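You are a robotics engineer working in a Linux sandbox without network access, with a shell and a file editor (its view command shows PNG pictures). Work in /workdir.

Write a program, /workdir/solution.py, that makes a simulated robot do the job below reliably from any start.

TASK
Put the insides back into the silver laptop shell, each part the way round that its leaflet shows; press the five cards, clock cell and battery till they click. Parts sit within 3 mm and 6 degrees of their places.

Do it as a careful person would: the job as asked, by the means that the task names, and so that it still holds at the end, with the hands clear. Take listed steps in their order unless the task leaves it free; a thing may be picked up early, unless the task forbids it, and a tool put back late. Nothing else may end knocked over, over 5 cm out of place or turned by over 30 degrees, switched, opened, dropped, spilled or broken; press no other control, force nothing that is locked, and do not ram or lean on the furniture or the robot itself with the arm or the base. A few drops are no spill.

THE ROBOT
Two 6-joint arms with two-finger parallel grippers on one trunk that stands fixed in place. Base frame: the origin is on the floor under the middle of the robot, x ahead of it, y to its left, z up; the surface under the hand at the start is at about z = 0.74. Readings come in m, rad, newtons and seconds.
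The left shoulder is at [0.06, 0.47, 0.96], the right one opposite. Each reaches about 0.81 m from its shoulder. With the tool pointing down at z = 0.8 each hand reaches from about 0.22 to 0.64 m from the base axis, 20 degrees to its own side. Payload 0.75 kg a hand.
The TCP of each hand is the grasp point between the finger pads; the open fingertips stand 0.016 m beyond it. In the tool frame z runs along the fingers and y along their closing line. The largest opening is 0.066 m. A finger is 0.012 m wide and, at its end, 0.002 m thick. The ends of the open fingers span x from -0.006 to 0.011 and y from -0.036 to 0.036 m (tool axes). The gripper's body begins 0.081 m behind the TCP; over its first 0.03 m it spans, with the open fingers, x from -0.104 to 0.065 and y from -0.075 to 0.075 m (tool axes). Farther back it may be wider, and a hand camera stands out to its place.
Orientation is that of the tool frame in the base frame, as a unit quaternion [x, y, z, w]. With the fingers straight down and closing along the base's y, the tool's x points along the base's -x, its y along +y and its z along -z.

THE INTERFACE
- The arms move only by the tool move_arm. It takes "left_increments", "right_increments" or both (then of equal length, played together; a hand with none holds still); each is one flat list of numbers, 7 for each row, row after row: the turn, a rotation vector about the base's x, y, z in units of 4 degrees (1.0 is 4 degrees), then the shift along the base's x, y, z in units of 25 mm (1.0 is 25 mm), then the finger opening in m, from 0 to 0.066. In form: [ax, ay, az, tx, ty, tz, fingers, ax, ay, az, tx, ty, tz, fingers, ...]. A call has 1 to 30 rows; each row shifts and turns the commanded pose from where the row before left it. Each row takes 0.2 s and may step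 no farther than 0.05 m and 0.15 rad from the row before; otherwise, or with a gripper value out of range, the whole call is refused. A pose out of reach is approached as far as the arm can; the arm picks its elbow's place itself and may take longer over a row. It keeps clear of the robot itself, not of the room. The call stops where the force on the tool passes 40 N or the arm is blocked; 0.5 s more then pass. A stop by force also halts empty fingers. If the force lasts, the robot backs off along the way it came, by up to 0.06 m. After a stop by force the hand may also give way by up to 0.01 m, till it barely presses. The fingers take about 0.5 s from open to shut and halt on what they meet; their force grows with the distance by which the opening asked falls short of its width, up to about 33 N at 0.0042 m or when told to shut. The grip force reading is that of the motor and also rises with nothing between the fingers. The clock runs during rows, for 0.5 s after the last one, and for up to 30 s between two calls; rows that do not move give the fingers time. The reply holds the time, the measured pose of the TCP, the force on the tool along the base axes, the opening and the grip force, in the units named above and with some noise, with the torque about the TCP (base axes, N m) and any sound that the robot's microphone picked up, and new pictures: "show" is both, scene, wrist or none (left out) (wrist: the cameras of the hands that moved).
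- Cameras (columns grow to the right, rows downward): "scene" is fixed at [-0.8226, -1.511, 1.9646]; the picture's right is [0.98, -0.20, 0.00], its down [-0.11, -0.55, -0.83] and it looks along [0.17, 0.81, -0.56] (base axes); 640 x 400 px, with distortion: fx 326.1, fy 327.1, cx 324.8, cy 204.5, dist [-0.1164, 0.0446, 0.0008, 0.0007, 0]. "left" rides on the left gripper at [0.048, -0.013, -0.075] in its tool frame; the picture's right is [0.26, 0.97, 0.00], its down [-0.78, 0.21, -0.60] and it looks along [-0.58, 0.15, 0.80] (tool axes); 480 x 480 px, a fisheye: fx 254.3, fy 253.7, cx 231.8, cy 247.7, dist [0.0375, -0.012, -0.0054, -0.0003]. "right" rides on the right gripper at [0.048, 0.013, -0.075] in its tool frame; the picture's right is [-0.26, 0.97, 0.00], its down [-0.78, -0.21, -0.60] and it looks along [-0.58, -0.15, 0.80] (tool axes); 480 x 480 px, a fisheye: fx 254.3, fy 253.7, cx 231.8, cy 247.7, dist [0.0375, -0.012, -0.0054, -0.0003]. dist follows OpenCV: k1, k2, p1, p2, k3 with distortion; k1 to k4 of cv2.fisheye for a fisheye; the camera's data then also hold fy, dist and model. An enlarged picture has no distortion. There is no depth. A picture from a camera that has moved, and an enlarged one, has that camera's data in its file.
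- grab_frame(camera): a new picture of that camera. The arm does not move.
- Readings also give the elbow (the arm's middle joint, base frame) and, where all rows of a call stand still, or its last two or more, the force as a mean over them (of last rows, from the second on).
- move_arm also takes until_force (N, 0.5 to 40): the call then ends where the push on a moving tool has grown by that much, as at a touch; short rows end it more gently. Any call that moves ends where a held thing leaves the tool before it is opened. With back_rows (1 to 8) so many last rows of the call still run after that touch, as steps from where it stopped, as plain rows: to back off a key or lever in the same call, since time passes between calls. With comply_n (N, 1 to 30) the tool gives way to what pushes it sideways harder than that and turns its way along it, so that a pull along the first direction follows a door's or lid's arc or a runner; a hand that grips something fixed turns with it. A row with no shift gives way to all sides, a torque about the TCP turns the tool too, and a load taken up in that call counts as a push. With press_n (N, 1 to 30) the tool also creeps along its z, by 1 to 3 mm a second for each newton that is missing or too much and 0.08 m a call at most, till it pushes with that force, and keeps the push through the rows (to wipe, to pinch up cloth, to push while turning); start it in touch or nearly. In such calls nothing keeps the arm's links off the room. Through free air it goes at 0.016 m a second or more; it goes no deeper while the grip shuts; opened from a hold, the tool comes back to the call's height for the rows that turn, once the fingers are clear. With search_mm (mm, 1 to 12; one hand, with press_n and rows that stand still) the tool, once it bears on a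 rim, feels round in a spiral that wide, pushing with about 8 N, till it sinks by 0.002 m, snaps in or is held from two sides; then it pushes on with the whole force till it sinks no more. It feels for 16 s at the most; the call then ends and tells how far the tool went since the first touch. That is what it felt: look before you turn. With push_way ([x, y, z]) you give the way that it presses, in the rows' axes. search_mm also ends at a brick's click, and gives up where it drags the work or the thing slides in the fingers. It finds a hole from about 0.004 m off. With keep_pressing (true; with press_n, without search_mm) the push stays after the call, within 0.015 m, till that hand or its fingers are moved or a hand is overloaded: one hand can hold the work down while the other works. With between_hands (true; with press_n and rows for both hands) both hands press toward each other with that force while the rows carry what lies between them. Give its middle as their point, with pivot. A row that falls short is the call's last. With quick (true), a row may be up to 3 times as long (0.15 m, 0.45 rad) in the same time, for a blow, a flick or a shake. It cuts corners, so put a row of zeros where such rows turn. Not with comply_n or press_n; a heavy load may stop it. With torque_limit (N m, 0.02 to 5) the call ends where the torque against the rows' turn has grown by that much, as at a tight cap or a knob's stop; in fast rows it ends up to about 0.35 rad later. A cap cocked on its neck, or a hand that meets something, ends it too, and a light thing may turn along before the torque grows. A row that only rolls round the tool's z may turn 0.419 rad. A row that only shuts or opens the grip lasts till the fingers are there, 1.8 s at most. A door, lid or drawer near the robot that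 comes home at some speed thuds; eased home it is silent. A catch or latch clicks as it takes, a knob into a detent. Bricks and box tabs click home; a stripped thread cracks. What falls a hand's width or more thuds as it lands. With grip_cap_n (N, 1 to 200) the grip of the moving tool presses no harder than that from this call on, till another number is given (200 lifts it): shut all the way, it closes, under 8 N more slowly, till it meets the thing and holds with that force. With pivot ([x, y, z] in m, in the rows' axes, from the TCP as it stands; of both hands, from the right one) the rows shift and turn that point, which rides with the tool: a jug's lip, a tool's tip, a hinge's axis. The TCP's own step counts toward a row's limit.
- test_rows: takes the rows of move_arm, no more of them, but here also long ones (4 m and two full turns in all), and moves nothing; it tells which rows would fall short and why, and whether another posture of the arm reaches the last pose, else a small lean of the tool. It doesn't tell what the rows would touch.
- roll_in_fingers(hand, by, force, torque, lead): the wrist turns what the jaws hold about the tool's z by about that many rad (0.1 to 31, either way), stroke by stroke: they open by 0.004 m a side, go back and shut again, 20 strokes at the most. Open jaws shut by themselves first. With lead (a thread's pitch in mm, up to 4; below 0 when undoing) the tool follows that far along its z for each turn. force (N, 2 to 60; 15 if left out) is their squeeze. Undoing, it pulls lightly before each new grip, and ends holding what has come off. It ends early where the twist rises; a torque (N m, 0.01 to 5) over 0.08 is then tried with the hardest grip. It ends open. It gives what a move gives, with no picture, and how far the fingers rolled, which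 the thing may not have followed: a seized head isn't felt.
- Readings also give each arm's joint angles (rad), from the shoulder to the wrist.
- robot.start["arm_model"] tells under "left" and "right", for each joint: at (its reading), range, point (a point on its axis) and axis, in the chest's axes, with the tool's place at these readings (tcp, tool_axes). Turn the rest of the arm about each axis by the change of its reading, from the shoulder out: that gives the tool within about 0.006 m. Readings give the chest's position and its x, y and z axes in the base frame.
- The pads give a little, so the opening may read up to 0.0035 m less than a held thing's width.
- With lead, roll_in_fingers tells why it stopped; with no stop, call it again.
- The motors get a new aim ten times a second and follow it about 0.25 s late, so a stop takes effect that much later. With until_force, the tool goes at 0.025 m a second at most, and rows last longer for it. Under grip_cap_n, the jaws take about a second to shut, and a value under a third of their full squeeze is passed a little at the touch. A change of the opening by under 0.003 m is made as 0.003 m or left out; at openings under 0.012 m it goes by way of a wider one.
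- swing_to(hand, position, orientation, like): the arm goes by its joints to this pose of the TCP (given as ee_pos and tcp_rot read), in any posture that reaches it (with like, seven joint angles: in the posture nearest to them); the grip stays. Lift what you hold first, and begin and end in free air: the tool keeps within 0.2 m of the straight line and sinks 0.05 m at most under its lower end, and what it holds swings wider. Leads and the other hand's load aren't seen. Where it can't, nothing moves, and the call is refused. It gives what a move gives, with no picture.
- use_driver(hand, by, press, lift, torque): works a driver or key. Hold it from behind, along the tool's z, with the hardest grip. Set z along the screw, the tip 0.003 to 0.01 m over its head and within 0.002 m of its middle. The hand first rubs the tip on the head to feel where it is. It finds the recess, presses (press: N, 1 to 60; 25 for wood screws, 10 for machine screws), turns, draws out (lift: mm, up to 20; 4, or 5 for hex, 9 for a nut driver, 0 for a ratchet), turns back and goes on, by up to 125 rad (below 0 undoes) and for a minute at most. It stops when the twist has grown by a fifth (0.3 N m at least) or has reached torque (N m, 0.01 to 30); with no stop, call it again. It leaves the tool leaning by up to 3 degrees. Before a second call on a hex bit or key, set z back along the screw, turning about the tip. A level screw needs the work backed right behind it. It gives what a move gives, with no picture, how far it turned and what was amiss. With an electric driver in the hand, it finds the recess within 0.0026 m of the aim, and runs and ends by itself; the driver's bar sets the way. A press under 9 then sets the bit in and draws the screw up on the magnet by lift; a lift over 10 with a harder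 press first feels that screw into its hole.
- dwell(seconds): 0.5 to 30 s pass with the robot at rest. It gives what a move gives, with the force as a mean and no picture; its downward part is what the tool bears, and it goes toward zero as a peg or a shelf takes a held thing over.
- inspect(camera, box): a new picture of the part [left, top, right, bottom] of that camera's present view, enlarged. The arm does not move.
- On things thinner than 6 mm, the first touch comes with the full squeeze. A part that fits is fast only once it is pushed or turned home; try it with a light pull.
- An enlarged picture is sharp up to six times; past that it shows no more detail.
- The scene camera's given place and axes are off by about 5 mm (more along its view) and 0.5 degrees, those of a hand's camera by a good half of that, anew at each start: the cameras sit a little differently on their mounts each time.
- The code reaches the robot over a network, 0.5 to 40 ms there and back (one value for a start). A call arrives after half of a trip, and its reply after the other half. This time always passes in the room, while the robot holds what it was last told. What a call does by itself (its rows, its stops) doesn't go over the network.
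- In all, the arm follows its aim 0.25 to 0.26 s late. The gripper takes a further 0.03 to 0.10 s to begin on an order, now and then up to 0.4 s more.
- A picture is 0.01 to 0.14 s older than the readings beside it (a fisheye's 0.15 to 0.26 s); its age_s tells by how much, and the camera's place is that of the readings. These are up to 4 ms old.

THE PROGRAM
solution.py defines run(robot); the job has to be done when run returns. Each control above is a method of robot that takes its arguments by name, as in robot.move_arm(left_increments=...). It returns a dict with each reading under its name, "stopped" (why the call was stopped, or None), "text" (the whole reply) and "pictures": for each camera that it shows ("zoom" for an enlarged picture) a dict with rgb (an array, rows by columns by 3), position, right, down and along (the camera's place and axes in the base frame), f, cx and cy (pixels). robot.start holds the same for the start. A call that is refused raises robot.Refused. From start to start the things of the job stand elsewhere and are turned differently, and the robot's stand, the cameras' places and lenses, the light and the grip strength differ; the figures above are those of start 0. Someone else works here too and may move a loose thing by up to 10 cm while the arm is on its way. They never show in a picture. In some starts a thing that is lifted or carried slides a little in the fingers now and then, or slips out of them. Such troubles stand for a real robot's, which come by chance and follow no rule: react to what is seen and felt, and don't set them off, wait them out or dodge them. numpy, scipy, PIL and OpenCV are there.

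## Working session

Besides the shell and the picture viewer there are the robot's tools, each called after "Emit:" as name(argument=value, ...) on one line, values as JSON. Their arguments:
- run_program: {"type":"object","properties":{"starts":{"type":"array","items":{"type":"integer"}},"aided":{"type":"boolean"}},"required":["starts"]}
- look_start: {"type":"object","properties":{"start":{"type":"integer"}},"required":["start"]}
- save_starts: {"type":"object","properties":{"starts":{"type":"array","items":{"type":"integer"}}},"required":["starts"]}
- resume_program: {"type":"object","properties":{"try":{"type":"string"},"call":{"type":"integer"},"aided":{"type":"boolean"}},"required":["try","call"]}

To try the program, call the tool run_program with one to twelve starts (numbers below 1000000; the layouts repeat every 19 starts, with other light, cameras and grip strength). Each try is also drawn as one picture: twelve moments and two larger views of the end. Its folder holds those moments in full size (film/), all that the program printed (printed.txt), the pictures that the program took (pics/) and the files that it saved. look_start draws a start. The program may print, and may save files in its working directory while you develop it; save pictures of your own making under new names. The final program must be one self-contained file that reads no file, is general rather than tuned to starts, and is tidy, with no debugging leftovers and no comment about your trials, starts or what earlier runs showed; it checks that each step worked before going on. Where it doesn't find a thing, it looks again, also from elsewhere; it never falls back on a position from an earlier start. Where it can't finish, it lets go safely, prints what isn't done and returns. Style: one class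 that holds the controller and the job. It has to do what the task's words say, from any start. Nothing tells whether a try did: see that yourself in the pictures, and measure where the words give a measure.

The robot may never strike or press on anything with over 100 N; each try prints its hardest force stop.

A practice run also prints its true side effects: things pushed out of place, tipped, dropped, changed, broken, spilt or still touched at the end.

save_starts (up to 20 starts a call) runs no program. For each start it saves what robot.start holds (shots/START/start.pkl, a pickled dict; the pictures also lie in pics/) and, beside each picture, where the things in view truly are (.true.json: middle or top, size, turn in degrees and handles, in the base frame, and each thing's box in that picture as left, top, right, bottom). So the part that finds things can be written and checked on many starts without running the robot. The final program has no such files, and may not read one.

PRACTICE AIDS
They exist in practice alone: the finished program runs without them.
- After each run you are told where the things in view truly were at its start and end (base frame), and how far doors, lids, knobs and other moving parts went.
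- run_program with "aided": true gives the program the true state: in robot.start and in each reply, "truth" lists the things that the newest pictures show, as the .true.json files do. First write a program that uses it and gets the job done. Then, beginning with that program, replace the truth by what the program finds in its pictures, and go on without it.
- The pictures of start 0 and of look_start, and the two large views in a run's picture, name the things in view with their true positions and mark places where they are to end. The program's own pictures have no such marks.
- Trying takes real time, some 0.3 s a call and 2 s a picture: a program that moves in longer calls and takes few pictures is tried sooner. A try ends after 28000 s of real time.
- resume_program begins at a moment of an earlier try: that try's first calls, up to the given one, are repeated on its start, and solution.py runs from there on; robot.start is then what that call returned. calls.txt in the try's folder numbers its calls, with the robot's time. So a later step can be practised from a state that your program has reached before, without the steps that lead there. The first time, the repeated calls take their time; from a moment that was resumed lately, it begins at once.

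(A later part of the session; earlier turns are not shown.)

```bash
cd /workdir; wc -l src/*.py; cat src/a_geom.py src/b_models.py
```

```text
   144 src/a_geom.py
   358 src/b_models.py
   320 src/c_vision.py
   250 src/m_motion.py
   102 src/n_look.py
   120 src/o_find.py
    99 src/p_plan.py
   381 src/q_handle.py
   208 src/r_plates.py
    94 src/z_job.py
  2076 total
from contextlib import suppress
from functools import cache
from heapq import heappop, heappush
from itertools import pairwise, product
from types import SimpleNamespace

import cv2
import numpy as np
from numpy.lib.stride_tricks import sliding_window_view
from scipy.ndimage import gaussian_filter1d
from scipy.optimize import least_squares
from scipy.spatial.transform import Rotation

MM = 1e-3
DEG = np.pi / 180
UP = np.array([0., 0., 1.])


def turn(vector):
    return cv2.Rodrigues(np.asarray(vector, float))[0]


def turn_vector(matrix):
    return Rotation.from_matrix(matrix[:3, :3]).as_rotvec()


def pose(position=(0, 0, 0), rotation=None):
    matrix = np.eye(4)
    matrix[:3, 3] = position
    if rotation is not None:
        matrix[:3, :3] = rotation
    return matrix


def flat(x, y, z, yaw=0.):
    return pose((x, y, z), turn(UP * yaw))


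def inverse(matrix):
    return pose(-matrix[:3, 3] @ matrix[:3, :3], matrix[:3, :3].T)


def apply(matrix, points):
    """Points moved by a pose, or by each of many poses."""
    origin = matrix[:3, 3] if matrix.ndim == 2 else matrix[..., None, :3, 3]
    return np.asarray(points) @ np.swapaxes(matrix[..., :3, :3], -1, -2) + origin


def shifted(matrix, shift):
    return pose(matrix[:3, 3] + shift, matrix[:3, :3])


def nudged(matrix, step):
    """The pose moved by a shift and a turn about its own origin, both in the outer axes."""
    return pose(matrix[:3, 3] + step[:3], turn(step[3:]) @ matrix[:3, :3])


def squared(matrix):
    """A pose rid of the rounding errors of many products."""
    return pose(matrix[:3, 3], turn(turn_vector(matrix)))


def difference(goal, start):
    return np.r_[goal[:3, 3] - start[:3, 3], turn_vector(goal[:3, :3] @ start[:3, :3].T)]


def yaw_of(matrix):
    return np.arctan2(matrix[1, 0] - matrix[0, 1], matrix[0, 0] + matrix[1, 1])


def wrap(angle):
    return (angle + np.pi) % (2 * np.pi) - np.pi


def norm(vector):
    return np.linalg.norm(vector, axis=-1)


def unit(vector):
    return vector / np.maximum(norm(vector), 1e-12)[..., None]


def tool_axes(heading, lean=0., roll=0.):
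    """Tool rotation: fingers down, leaning toward `heading`, closing across it."""
    return turn(UP * heading) @ turn([0, -lean, 0]) @ turn([roll, 0, 0]) @ np.diag([-1., 1., -1.])


# Arm geometry. Joint angles are those of the right arm; the left arm's are mirrored on reading.
HANDS = ('left', 'right')
SHOULDER = {'left': np.array([.06, .47, .96]), 'right': np.array([.06, -.47, .96])}
MIRROR = {'left': np.array([-1, 1, 1, -1, 1, -1]), 'right': np.ones(6)}
UPPER_ARM, CRANK, FOREARM, HAND = np.hypot(.3, .06), np.arctan2(.06, .3), .3, .1995
LOW = np.array([-1.9, -1.815, CRANK + .23, -2.5, .18, -3.054])
HIGH = np.array([1.9, 1.222, 3.107, 2.5, 2.199, 3.054])
FLANGE = np.array([[0., 0, 1], [0, 1, 0], [-1, 0, 0]])


def forward(hand, q):
    """Tool pose and Jacobian at the joint angles q."""
    waist = turn([0, 0, q[0]])
    elbow = SHOULDER[hand] + UPPER_ARM * waist @ [np.sin(q[1] + CRANK), 0, np.cos(q[1] + CRANK)]
    forearm = waist @ turn([0, q[1] + q[2] - np.pi / 2, 0])
    wrist = elbow + FOREARM * forearm[:, 0]
    palm = forearm @ turn([q[3], 0, 0]) @ turn([0, q[4], 0])
    tcp = wrist + HAND * palm[:, 0]
    axes = np.array([UP, waist[:, 1], waist[:, 1], forearm[:, 0], palm[:, 1], palm[:, 0]])
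    points = np.array([SHOULDER[hand], SHOULDER[hand], elbow, wrist, wrist, wrist])
    jacobian = np.vstack([np.cross(axes, tcp - points).T, axes.T])
    return pose(tcp, palm @ turn([q[5], 0, 0]) @ FLANGE), jacobian


def backward(hand, tool, near=None):
    """Joint angles of one or many tool poses, with the wrist bent down (or as at `near`); NaN beyond reach."""
    x, y, z = np.moveaxis(tool[..., :3, 3] - HAND * tool[..., :3, 2] - SHOULDER[hand], -1, 0)
    bend = (x * x + y * y + z * z - UPPER_ARM ** 2 - FOREARM ** 2) / (2 * UPPER_ARM * FOREARM)
    bend = np.arccos(np.where(np.abs(bend) <= 1, bend, np.nan))
    waist = np.arctan2(y, x)
    upper = np.arctan2(np.hypot(x, y), z) - np.arctan2(FOREARM * np.sin(bend), UPPER_ARM + FOREARM * np.cos(bend))
    along = np.stack([np.sin(upper + bend) * np.cos(waist), np.sin(upper + bend) * np.sin(waist), np.cos(upper + bend)], -1)
    across = np.stack([-np.sin(waist), np.cos(waist), 0 * waist], -1)
    rest = np.stack([along, across, np.cross(along, across)], -2) @ tool[..., :3, :3] @ FLANGE.T
    q = np.stack([waist, upper - CRANK, bend + CRANK, np.arctan2(rest[..., 1, 0], -rest[..., 2, 0]),
                  np.arccos(np.clip(rest[..., 0, 0], -1, 1)), np.arctan2(rest[..., 0, 1], rest[..., 0, 2])], -1)
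    if near is not None and abs(wrap(q[3] - near[3])) > np.pi / 2 and q[4] + near[4] < .8:
        q[3:] = wrap(q[3] + np.pi), -q[4], wrap(q[5] + np.pi)
    return q


def leeway(q):
    """How far joint angles stay from their limits and from a stretched elbow or wrist; negative beyond."""
    return np.nan_to_num(np.minimum(q - LOW, HIGH - q).min(-1), nan=-1)


STIFFNESS = np.array([43., 265, 227, 78, 37, 10.4])


def slack(hand, q):
    """Where the joints' aims lie from their angles: the sag, and half the width of the friction band."""
    tool, jacobian = forward(hand, q)
    lever = np.cross(tool[:3, 2], jacobian[3:].T)[:, 2]
    forearm = np.sin(q[1] + q[2])
    shoulder = 15 * np.sin(q[1] + CRANK) + 12 * forearm + 5 * lever[1]
    sag = -np.array([0, shoulder, 10 * forearm + 3 * lever[2], 0, 4 * lever[4], 0])
    return sag * 1e-3, np.array([3.8, 1.5 + .44 * abs(shoulder), 5, 1.5, 1, 4]) * 1e-3
# What the things look like: upright prisms, in mm, each in its own frame with z = 0 at its underside.
COLOURS = {
    'soot': (27, 27, 26), 'black': (58, 58, 57), 'grey': (127, 125, 123), 'silver': (159, 155, 148), 'steel': (162, 167, 169),
    'metal': (182, 181, 174), 'chrome': (211, 208, 203), 'white': (228, 227, 223), 'cream': (224, 220, 196),
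    'brass': (160, 156, 132), 'tan': (125, 110, 95), 'gold': (175, 150, 85), 'yellow': (232, 193, 62), 'copper': (165, 101, 60), 'red': (152, 78, 75),
    'rose': (161, 71, 92), 'pink': (209, 154, 161), 'green': (68, 115, 76), 'blue': (70, 101, 142), 'mat': (82, 115, 142),
    'slate': (112, 114, 116)}


def prism(points, low, high, colour):
    return [SimpleNamespace(outline=np.array(points, float) * MM, low=low * MM, high=high * MM, colour=colour)]


def box(x, y, length, width, low, high, colour, radius=0):
    angles = (np.arange(4)[:, None] + ([.1, .5, .9] if radius else [.5])).ravel() * np.pi / 2
    rays = np.c_[np.cos(angles), np.sin(angles)]
    return prism((x, y) + np.sign(rays) * (length / 2 - radius, width / 2 - radius) + rays * radius, low, high, colour)


def oval(x, y, length, width, low, high, colour):
    angles = np.arange(24) * np.pi / 12
    return prism(np.c_[x + np.cos(angles) * length / 2, y + np.sin(angles) * width / 2], low, high, colour)


def disc(x, y, diameter, low, high, colour):
    return oval(x, y, diameter, diameter, low, high, colour)


def bar(start, end, width, low, high, colour):
    along = unit(np.subtract(end, start, dtype=float)) * width / 2
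    across = np.array([-along[1], along[0]])
    return prism([start - across, end - across, end + across, start + across], low, high, colour)


def pocket(x, y, length, width, arm, thick, low, high, colour):
    """Four corner brackets round an opening."""
    return join(box(x + i * (length + thick - arm) / 2, y + j * (width + thick) / 2, arm + thick, thick, low, high, colour)
                + box(x + i * (length + thick) / 2, y + j * (width - arm) / 2, thick, arm, low, high, colour)
                for i in SIDES for j in SIDES)


def level(solid, z):
    return np.c_[solid.outline, np.full(len(solid.outline), z)]


def corners(solids):
    return np.vstack([level(solid, z) for solid in solids for z in (solid.low, solid.high)])


def moved(solids, place):
    return join(prism(apply(place, level(solid, 0))[:, :2] / MM, *(place[2, 3] + np.array([solid.low, solid.high])) / MM, solid.colour)
                for solid in solids)


def join(groups):
    return [solid for group in groups for solid in group]


SIDES = (-1, 1)
SHAPES = {
    'shell': (
        box(0, 0, 370, 245, 1, 4, 'silver')
        + box(0, 121.3, 370, 2.4, 4, 15.5, 'steel') + box(-183.8, 0, 2.4, 245, 4, 15.5, 'steel')
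        + box(-28, -121.3, 314, 2.4, 4, 15.5, 'steel') + box(165, -121.3, 40, 2.4, 4, 15.5, 'steel')
        + box(183.8, 94.7, 2.4, 55.6, 4, 15.5, 'steel')
        + join(disc(x, y, 8, 4, 7.8, 'black') + disc(x, y, 4.8, 7.8, 7.8, 'gold') for x, y in (
            (-88, 58.8), (-30, 31.8), (43, 58.8), (27, 21.8), (-40.1, -35.2), (27, -66.2), (-40.1, -88.2), (-88, -110.2)))
        + join(disc(x, y, 8, 4, 7.8, 'black') + disc(x, y, 3.4, 7.8, 13, 'gold') for x, y in ((-88, -8.2), (43, -110.2)))
        + join(disc(-105, y, 3.5, 4, 14.7, 'gold') for y in (54.8, 8.8))
        + join(box(i * 162.5, 96.1, 36.8, 38.6, 4, 9.8, 'black') + pocket(i * 122, 96, 25.2, 39.2, 6, 2.1, 4, 9.4, 'black')
               + join(disc(i * 151, 96.1 + j * 12, 3.3, 9.8, 15.5, 'gold') for j in SIDES) for i in SIDES)
        + pocket(0, 94.8, 205.4, 45.3, 10, 2.1, 4, 12.3, 'black') + box(50, 70.1, 25.3, 3.7, 4, 11.8, 'black')
        + pocket(-143, -66.2, 71.2, 101.2, 10, 2.3, 4, 9.5, 'black') + box(-143, -12.5, 40, 5.8, 4, 10.8, 'black')
        + pocket(92, -92.1, 61.2, 43.2, 6, 2.2, 4, 8.3, 'black')
        + pocket(164, -92.1, 27.2, 43.2, 6, 2.2, 4, 8.3, 'black')
        + pocket(136.6, -108.2, 13.3, 17.3, 3.2, 2, 4, 8.7, 'black')
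        + join(box(118.1, 1.9 + j * 64.8, 123.4, 2.3, 4, 11.2, 'black') + box(63, 1.9 + j * 64.8, 14, 2.3, 11.2, 17.5, 'black')
               + box(63, 1.9 + j * 62.5, 14, 7, 17.5, 19, 'metal') for j in SIDES)
        + box(54.2, 1.9, 4.4, 43.7, 4, 13.6, 'black')),
    'board': (
        box(0, -.1, 145, 183, 0, 1.8, 'blue') + box(0, 0, 26, 26, 1.8, 16, 'soot')
        + join(disc(x, y, 9.1, 1.8, 1.8, 'copper') + disc(x, y, 4.6, 1.8, 1.8, 'blue') for x, y in ((-65.5, 17.2), (65.5, -85)))
        + box(-35.5, 57.4, 42.2, 42.2, 1.8, 5.1, 'rose') + pocket(-35.5, 57.4, 36.2, 36.2, 5.2, 2.2, 5.1, 7.2, 'rose')
        + join(disc(-35.5, 57.4 + j * 27, 8, 1.8, 8.2, 'grey') + disc(-35.5, 57.4 + j * 27, 2.8, 8.2, 15, 'grey') for j in SIDES)
        + join(box(x, y, length - 5, width - 5, 1.8, 5.1, 'black') + pocket(x, y, length + .8, width + .8, 3.9, 2.3, 1.8, 7.9, 'cream')
               + box(x - length / 2 - 2.6, y, 4.4, width - 9, 1.8, 5.6, 'white') for x, y, length, width in (
                   (6.7, 57.4, 22, 42), (49.8, 47.5, 30, 68), (49.8, -40.8, 30, 68), (-41.5, -16.8, 30, 27), (-41.5, -63, 26, 22)))
        + disc(2.7, -63, 25.3, 1.8, 4.5, 'cream') + box(2.7, -63, 3.8, 11.8, 4.5, 4.5, 'gold')
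        + join(disc(2.7 + i * 8.3, -63 + j * 8.3, 2.4, 4.5, 7.5, 'cream') for i in SIDES for j in SIDES)
        + join(box(x, y, 6.8, 6.8, 1.8, 5.1, 'grey') for x, y in ((-65.5, 63.5), (-65.5, 51.5), (-65.5, 39.5), (-47.5, 17.3)))),
    'chip': (
        box(0, 0, 34.8, 34.8, 0, 1.4, 'green') + box(0, 0, 12.5, 11, 1.4, 1.6, 'grey') + box(-1, 14, 16, 5, 1.4, 1.4, 'black')
        + box(-4, -15.2, 3, 3, 1.4, 1.4, 'white') + prism([(-16.7, 16.7), (-16.7, 14.2), (-14.2, 16.7)], 1.4, 1.4, 'gold')),
    'memory': (
        box(0, 0, 30, 68, 0, 1.4, 'green') + box(-13.3, 0, 3, 63, 1.4, 1.4, 'gold')
        + join(box(3, j * y, 13.8, 12, 1.4, 2.8, 'black') for y in (8, 24) for j in SIDES) + box(4, 0, 9.1, 34.2, 2.8, 2.8, 'white')),
    'storage': (
        box(0, 0, 22, 42, 0, 1.4, 'black') + box(-9.3, 0, 3, 37, 1.4, 1.4, 'gold')
        + box(2, 0, 14, 36, 1.4, 3, 'black') + box(2, 0, 10.1, 33.1, 3, 3, 'white')),
    'modem': (
        box(0, 0, 26, 22, 0, 1.4, 'red') + box(-11.3, 0, 3, 17, 1.4, 1.4, 'gold')
        + box(2, 0, 18, 16, 1.4, 3, 'black') + box(2, 0, 14.1, 13.2, 3, 3, 'white')),
    'radio': (
        box(0, 0, 30, 27, 0, 1.4, 'green') + box(-13.3, 0, 3, 22, 1.4, 1.4, 'gold') + box(2, 0, 21.8, 20.8, 1.4, 3, 'chrome')),
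    'cell': disc(0, 0, 20, 0, 3.2, 'metal'),
    'blower': (
        box(0, 0, 60, 60, 0, 10, 'black', 5) + disc(-2, 0, 17.3, 10, 10, 'white') + box(-27, 0, 5, 50.4, 10, 10, 'yellow')),
    'reader': (
        box(0, 0, 60, 42, 0, 1.4, 'green') + box(0, -4, 53.8, 32.8, 1.4, 8, 'chrome') + box(12, 16.8, 22, 4.8, 1.4, 4.4, 'cream')
        + join(box(x, -4, 4.8, 13.8, 8, 8, 'black') for x in (-16, 0, 16))),
    'port': (
        box(0, 0, 26, 42, 0, 1.4, 'green') + box(-9, 0, 4, 16, 1.4, 4.2, 'cream')
        + join(box(5, j * 10, 15, 14, 1.4, 8, 'chrome') for j in SIDES)),
    'jack': box(0, 0, 12, 16, 0, 14.4, 'yellow', 1) + box(0, -5, 9, 3.9, 15, 15, 'black'),
    'speaker': box(0, 0, 24, 38, 0, 11.4, 'black', 3.3) + box(0, 0, 9.1, 19.1, 12.3, 12.3, 'chrome', 4.4),
    'hinge': (
        box(0, 0, 34, 38, 0, 2, 'brass', 3) + join(disc(-10, j * 12, 5, 2, 2, 'black') for j in SIDES)
        + box(1.5, 0, 15, 7.8, 9, 9, 'tan') + box(3, 0, 3.8, 11.8, 2, 12.6, 'brass') + box(12, 0, 5.3, 11.3, 6, 51.9, 'steel')),
    'caddy': (
        box(0, 0, 70, 100, 0, 9, 'black') + box(0, -2, 69, 95.2, 9.4, 9.4, 'chrome') + box(0, 48, 36, 3.2, 9, 9, 'gold')
        + disc(0, 31, 15.7, 9.4, 9.4, 'grey') + disc(0, 31, 12.8, 9.4, 9.4, 'chrome') + box(0, -12, 56, 58, 9.4, 9.4, 'white')),
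    'drive': (
        box(1.3, 0, 126, 125.5, 0, 13, 'steel') + box(-63, 0, 2.8, 128, 0, 13.5, 'black') + box(3.4, 0, 62, 46, 13, 13, 'white')),
    'upright caddy': box(-.3, 0, 8.8, 100, 0, 70, 'black') + box(4.4, -2, .6, 95.2, .5, 69.5, 'chrome'),
    'upright drive': box(0, 0, 13, 125.5, 0, 126, 'steel') + box(0, 0, 13.5, 128, 126, 128.7, 'black'),
    'battery': (
        box(0, 0, 204, 44.3, 0, 16, 'black', 4) + box(-24.2, 0, 84.3, 28.2, 18, 18, 'white') + box(50.8, -18, 26, 5.2, 18, 18, 'yellow')),
    'pipe': (
        box(-59, -1, 15, 60, 0, 11.5, 'copper') + box(56, 0, 28, 28, 7.5, 10.5, 'copper') + box(56, 0, 13.7, 66, 10.5, 11.8, 'steel')
        + join(disc(56, j * 27, 4.4, 11.8, 11.8, 'black') for j in SIDES)
        + join(bar(start, end, 7.7, 11.5, 14.2, 'copper') for start, end in pairwise(
            ((-59, -30.4), (-59, 20.8), (-51, 28), (-.6, 28), (9.1, 21.3), (23.1, 4.1), (34, 0), (69, 0))))),
}
FINGER = MM * np.array([(5, .2, 0), (-5, .2, 0), (5, 2, 0), (-5, 2, 0), (-40, 9, -95), (-40, 46, -95), (23, 9, -95), (23, 46, -95)])


def fingers(tip, gap, margin=0.):
    """The corners of both fingers."""
    grown = (FINGER[:, None] + margin * np.array([(1, 1, 1), (1, -1, 1), (-1, -1, 1), (-1, 1, 1)])).reshape(-1, 3)
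    return [apply(tip, (grown + (0, gap / 2, 0)) * (1, side, 1)) for side in SIDES]


def finger_skin():
    """Points on the surface of one finger, close together at its end."""
    rings = []
    for depth in (0, 2, 5, 9, 14, 20, 28, 38, 50, 62, 80):
        across = np.linspace(-5 - .37 * depth, 5 + .19 * depth + 4 * (depth > 40), 7)
        inner, outer = .2 + .1 * depth, 2 + .45 * depth
        rings += [(x, y, -depth) for x in across for y in (inner, outer)] + [(x, (inner + outer) / 2, -depth) for x in across[[0, -1]]]
    return MM * np.array(rings)


SKIN = finger_skin()
BODY = MM * np.array([(x, y, z) for x in np.linspace(-107, 62, 7) for y in np.linspace(-75, 75, 5) for z in (-97, -127)])


def gripper(gap):
    return np.vstack([(SKIN + (0, gap / 2, 0)) * (1, side, 1) for side in SIDES] + [BODY])


def clearance(points, things, most=.012):
    """The least distance, up to `most`, from each set of points to the things."""
    flat_points = points.reshape(-1, 3)
    least = np.full(len(flat_points), most)
    for thing in things:
        hull = apply(thing.pose, corners(thing.solids))
        near = np.flatnonzero(np.all((flat_points < hull.max(0) + most) & (flat_points > hull.min(0) - (most, most, 1)), 1))
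        local = apply(inverse(thing.pose), flat_points[near])
        for solid in thing.solids if len(near) else []:
            close = np.all((local[:, :2] > solid.outline.min(0) - most) & (local[:, :2] < solid.outline.max(0) + most), 1)
            close &= local[:, 2] < solid.high + most
            normals = unit(np.roll(solid.outline, -1, 0) - solid.outline) @ [[0, -1], [1, 0]]
            aside = (local[close, :2] @ normals.T - (solid.outline * normals).sum(1)).max(1)
            least[near[close]] = np.minimum(least[near[close]], np.maximum(aside, local[close, 2] - solid.high))
    return least.reshape(points.shape[:-1]).min(-1)


# The leaflet's steps: each part, what it sits on, and its place there (x, y, z in mm, turn in degrees).
STEPS = (
    ('blower', 'shell', -128, 31.8, 4, 0), ('jack', 'shell', 136.6, -108.2, 4, 0), ('board', 'shell', -22.5, -25.3, 7.8, 0),
    ('chip', 'board', -35.5, 57.4, 5.6, 0), ('pipe', 'board', -91.5, 57.4, -2, 0),
    ('memory', 'board', 49.8, 47.5, 5.1, 0), ('memory', 'board', 49.8, -40.8, 5.1, 0), ('cell', 'board', 2.7, -63, 4.5, 0),
    ('modem', 'board', -41.5, -63, 5.1, 0), ('radio', 'board', -41.5, -16.8, 5.1, 0), ('storage', 'board', 6.7, 57.4, 5.1, 0),
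    ('port', 'shell', 164, -92.1, 4, 0), ('reader', 'shell', 92, -92.1, 4, 0),
    ('caddy', 'shell', -143, -66.2, 4, 0), ('drive', 'shell', 120.7, 1.9, 4, 180),
    ('speaker', 'shell', -122, 96, 4, 0), ('speaker', 'shell', 122, 96, 4, 0), ('battery', 'shell', 0, 94.8, 4, 0),
    ('hinge', 'shell', -161, 96.1, 9.8, 180), ('hinge', 'shell', 161, 96.1, 9.8, 0))
CARDS = ('memory', 'storage', 'modem', 'radio')
THIN = (*CARDS, 'chip', 'cell')
CLICKING = (*CARDS, 'cell', 'battery')
UNDER = {**dict.fromkeys(THIN, ['board']), 'pipe': ['blower', 'chip']}
EQUAL_TURNS = {'speaker': (0, 180), 'cell': range(0, 360, 15)}
PEDESTAL = .0135

# The two hinges differ only in the mottling of their plates: this is the right one's less the left one's, along one side, 2 mm a cell.
MOTTLING = np.array([[int(digit) - 4 for digit in row] for row in (
    '344344346434445', '223344357643456', '654465324653335', '555564113653213', '235455125564334')])

# Where to pinch each part: x, y, the closing line's direction, the width there, the fingertips' height, and a cost.
PINCHES = {
    'blower': [(0, y, 0, 60, 3, abs(y) / 20) for y in (-10, 0, 10)] + [(x, 0, 90, 60, 3, abs(x) / 20) for x in (-10, 0, 10)],
    'jack': [(0, 0, 0, 12, 6.5, 0), (0, 0, 90, 16, 6.5, .2)],
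    'board': [(0, 0, 0, 26, 5, 0), (0, 0, 90, 26, 5, 0)],
    'chip': [(0, 0, 0, 34.8, -.6, 0), (0, 0, 90, 34.8, -.6, .2)],
    'pipe': [(-20, 28, 90, 7.7, 9.5, .2), (-10, 28, 90, 7.7, 9.5, 0), (16, 12.7, 39, 7.7, 9.5, .3)],
    'memory': [(0, y, 0, 30, -.3, abs(y) / 20) for y in (-12, 0, 12)],
    'storage': [(0, 0, 0, 22, -.3, .6), (0, 0, 90, 42, -.3, 0)],
    'modem': [(0, 0, 0, 26, -.3, .6), (0, 0, 90, 22, -.3, 0)],
    'radio': [(0, 0, 0, 30, -.3, .6), (0, 0, 90, 27, -.3, 0)],
    'cell': [(0, 0, direction, 20, .3, 0) for direction in range(0, 180, 30)],
    'port': [(5, 0, 90, 34, 2.5, 0), (5, -10, 0, 15, 4.6, .8), (5, 10, 0, 15, 4.6, .8)],
    'reader': [(0, -4, 0, 53.8, 2.5, .2), (-8, -4, 90, 32.8, 2.5, 0)],
    'speaker': [(0, 0, 0, 24, 4, 0), (0, 0, 90, 38, 6, .1), (0, 0, 0, 24, 6, .2)],
    'battery': [(x, 0, 90, 44, z, abs(x) / 20 + (z < 7)) for x in (-20, -10, 0, 10, 20) for z in (2, 9.5)],
    'hinge': [(12, 0, 0, 6, 25, 0), (12, 0, 90, 12, 25, .2)],
    'upright caddy': [(0, 0, 0, 9.4, 48, 0)],
    'upright drive': [(0, 0, 0, 13, 104, 0)],
}
TOWING = {'battery': [(x, 0, 90, 44, 9.5, .5) for x in (-90, -70, -45, 45, 70, 90)]}

# The squeeze in N, the height of what guides a part into its place, and how far above its place it may be let go.
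HANDLING = {kind: SimpleNamespace(squeeze=squeeze, rim=rim * MM, drop=drop * MM) for kinds, squeeze, rim, drop in (
    (CARDS, 12, 2.8, 1.6), (['chip'], 12, 1.8, 1.2), (['cell'], 10, 3, 1.3), (['blower'], 20, 10.7, 0), (['board'], 200, 5.2, 0),
    (['pipe'], 20, 6, 0), (['jack', 'port', 'reader'], 15, 4.7, 0), (['speaker'], 25, 5.7, 0), (['hinge'], 15, 5.7, 0),
    (['battery'], 200, 8.3, 4.5), (['upright caddy'], 200, 5.5, 1.8), (['upright drive'], 200, 7.2, 1.8)) for kind in kinds}

# A small part that slips out of the fingers may land on its back, where it shows no marks, and the jack also on a side.
FALLEN = {'fallen ' + kind: kind for kind in (*THIN, 'blower', 'port', 'reader', 'speaker', 'jack')}
SHAPES.update({name: moved(SHAPES[kind][:1], flat(0, 0, max(solid.high for solid in SHAPES[kind]) - SHAPES[kind][0].high))
               for name, kind in FALLEN.items()})
SHAPES.update({'sidelong jack': box(0, 0, 14.4, 16, 0, 12, 'yellow', 1), 'endwise jack': box(0, 0, 14.4, 12, 0, 16, 'yellow', 1)})
FALLEN.update({'sidelong jack': 'jack', 'endwise jack': 'jack'})
HANDLING.update({name: HANDLING[kind] for name, kind in FALLEN.items()})
PINCHES.update({
    name: [(*np.roll((end * max(0, size[axis] / 2 - 9), 0), axis), 90 - 90 * axis, size[1 - axis], -.3 if kind in THIN else 4, 0)
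           for size in [np.ptp(SHAPES[name][0].outline, axis=0) / MM] for axis in (0, 1) for end in SIDES]
    for name, kind in FALLEN.items()})


def footprint(solids, spacing=.008):
    """Points all over the underside of a shape's hull."""
    hull = cv2.convexHull(np.float32(corners(solids)[:, :2]))
    rim = [np.linspace(a, b, int(norm(b - a) / spacing * 2) + 1, endpoint=False) for a, b in pairwise([*hull[:, 0], hull[0, 0]])]
    inner = [(x, y) for x in np.arange(-.12, .12, spacing) for y in np.arange(-.12, .12, spacing)
             if cv2.pointPolygonTest(hull, (x, y), False) > 0]
    return np.pad(np.vstack([*rim, inner]), ((0, 0), (0, 1)))


def ways(kind, tips, widths, costs, rough=False):
    """Grips in a part's own frame: fingertip poses, widths, costs and the points of the just opened gripper."""
    points = [apply(tip, gripper(width + 3 * MM)) + UP * HANDLING[kind].drop for tip, width in zip(tips, widths)]
    return SimpleNamespace(tips=np.array(tips), widths=np.array(widths), costs=np.array(costs), points=np.array(points),
                           rough=np.full(len(tips), rough))


@cache
def grips(kind, rough=False):
    """All ways to pinch a part. Rough ones may be askew to its sides, too flat for the camera or, to tow it, far off its middle."""
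    found, pinches, askew = [], PINCHES[kind] + TOWING.get(kind, []) * rough, (-30, -15, 0, 15, 30) if rough else (0,)
    pad = MM * np.array([(x, 0, -depth) for x in np.linspace(-5, 5, 21) for depth in np.arange(0, 3, .5)])
    for (x, y, direction, width, height, cost), skew, side, lean in product(pinches, askew, SIDES, range(-36, 55 if rough else 37, 6)):
        top = max(solid.high for solid in SHAPES[kind] if cv2.pointPolygonTest(np.float32(solid.outline), (x * MM, y * MM), True) > -.004)
        axes = tool_axes((direction + skew + 90 * side) * DEG, lean * DEG)
        points = pad @ axes.T
        z = height * MM - points[:, 2].min()
        middle = points[points[:, 2] + z < top].mean(0)
        width = width / np.cos(skew * DEG) + 14 * abs(np.tan(skew * DEG))
        found.append((pose((x * MM - middle[0], y * MM - middle[1], z), axes), width * MM, cost + (lean / 50) ** 2 + abs(skew) / (3 if kind in TOWING else 10)))
    room = clearance(ways(kind, *zip(*found)).points, [SimpleNamespace(solids=SHAPES[kind], pose=np.eye(4))])
    return ways(kind, *zip(*(way for way, free in zip(found, room) if free > .3 * MM and way[1] < .062)), rough)


# The caddy and the drive are wider than the fingers open. Each is pushed till its foot, its +x end, meets the shell, is tipped up
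# there, taken by its faces, set on its foot at a slant some way short of its place, lowered, and nudged home.
PLATES = {'caddy': MM * np.array([70, 100, 9.4]), 'drive': MM * np.array([128.7, 127, 13.2])}
SHORT = {'caddy': .0065, 'drive': .026}
SLANT = 45 * DEG


def tipped(kind, angle):
    """A plate tipped up about the lower edge of its foot."""
    foot = flat(PLATES[kind][0] / 2, 0, 0)
    return foot @ pose(rotation=turn([0, angle, 0])) @ inverse(foot)


def upright(kind):
    """The frame of a plate's upright shape in its own."""
    return pose(PLATES[kind] * (.5, 0, .5), turn([0, -np.pi / 2, 0]))


def halves(kind, side):
    """Half a plate's length and width when it is pushed toward one of its four sides, and the opening to push it with."""
    length, width = PLATES[kind][side % 2] / 2, PLATES[kind][1 - side % 2] / 2
    return length, width, np.minimum(2 * width - .018, .066)


@cache
def pushers(kind, heights, shut):
    """Poses of fingertips that push along x on a plate's edge at x = 0, some mm above its underside, and their costs.
    Open fingers push side by side, shut ones with the back of one of them."""
    tips, costs, ridges = [], [], np.linspace(FINGER[[2, 3]], FINGER[[7, 5]], 200).reshape(-1, 3)
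    for height, heading, lean in product(heights, np.radians((90, -90) if shut else (0, 180)), range(-24, 49, 12)):
        axes = tool_axes(heading, lean * DEG)
        points = np.vstack([ridges, ridges * (1, -1, 1)]) @ axes.T
        z = height * MM - points[:, 2].min()
        points = points[points[:, 2] + z < PLATES[kind][2]]
        tips.append(pose((-points[:, 0].max(), -points[:, 1].mean(), z), axes))
        costs.append(((lean - 12 * np.cos(heading)) / 30) ** 2 + (height - heights[0]) / 2)
    return np.array(tips), np.array(costs)


def lever_point(kind, angle, height):
    """Where a point on a plate's rear end gets to when the plate is tipped up with its foot against a stop."""
    length, _, thickness = PLATES[kind]
    return apply(tipped(kind, angle), (-length / 2, 0, height)) - (thickness * np.sin(angle), 0, 0)


@cache
def levers(kind, step):
    """Ways for the open fingers to tip a plate up by the pad of one of them, the tool rolling along for part of the way."""
    paths, costs = [], []
    for side, lean, follow in product(SIDES, (0, 15, 30, -15), (50, 40, 30)):
        paths.append([])
        for angle in np.radians(np.arange(0, 91, step)):
            axes = turn([0, min(angle, follow * DEG) - 14 * DEG, 0]) @ tool_axes(side * np.pi / 2, lean * DEG)
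            point = lever_point(kind, angle, .003 + .005 * abs(np.sin(lean * DEG)))
            paths[-1].append(pose(point - side * axes[:, 1] * .033, axes))
        costs.append(abs(lean) / 20 + (50 - follow) / 10)
    return np.array(paths), np.array(costs)


def twist(starts, ends):
    """The steady motion between places (x + i y, yaw) in the plane: the way in the mover's own axes, and the turn."""
    angle = wrap((ends - starts)[..., 1].real)
    return (ends - starts)[..., 0] * np.exp(-1j * (starts[..., 1] + angle / 2)) / np.sinc(angle / 2 / np.pi), angle


def glide(start, way, angle, shares):
    """The positions and headings, as complex numbers, at shares of a steady motion."""
    way, angle = way[..., None] * shares, angle[..., None] * shares
    return start[0] + way * np.exp(1j * (start[1] + angle / 2)) * np.sinc(angle / 2 / np.pi), np.exp(1j * (start[1] + angle))


def level_poses(positions, headings, z):
    matrices = np.tile(flat(0, 0, z), (len(positions), 1, 1))
    for column, values in ((0, headings), (1, 1j * headings), (3, positions)):
        matrices[:, 0, column], matrices[:, 1, column] = values.real, values.imag
    return matrices


def thrust(kind, way, angle):
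    """How to push a plate through steady motions: toward which side, where across it, and how near that comes to slipping."""
    side = np.rint(np.angle(way) / np.pi * 2).astype(int) % 4
    way = way / 1j ** side + 1e-9
    length, width, gap = halves(kind, side)
    across = -((length ** 2 + width ** 2 / 3) * angle + length * way.imag) / way.real
    play = width - gap / 2 - .007
    return side, np.clip(across, -play, play), np.maximum(np.abs(way.imag) / (.005 + .1 * way.real), np.abs(across) / (width - .012))
```

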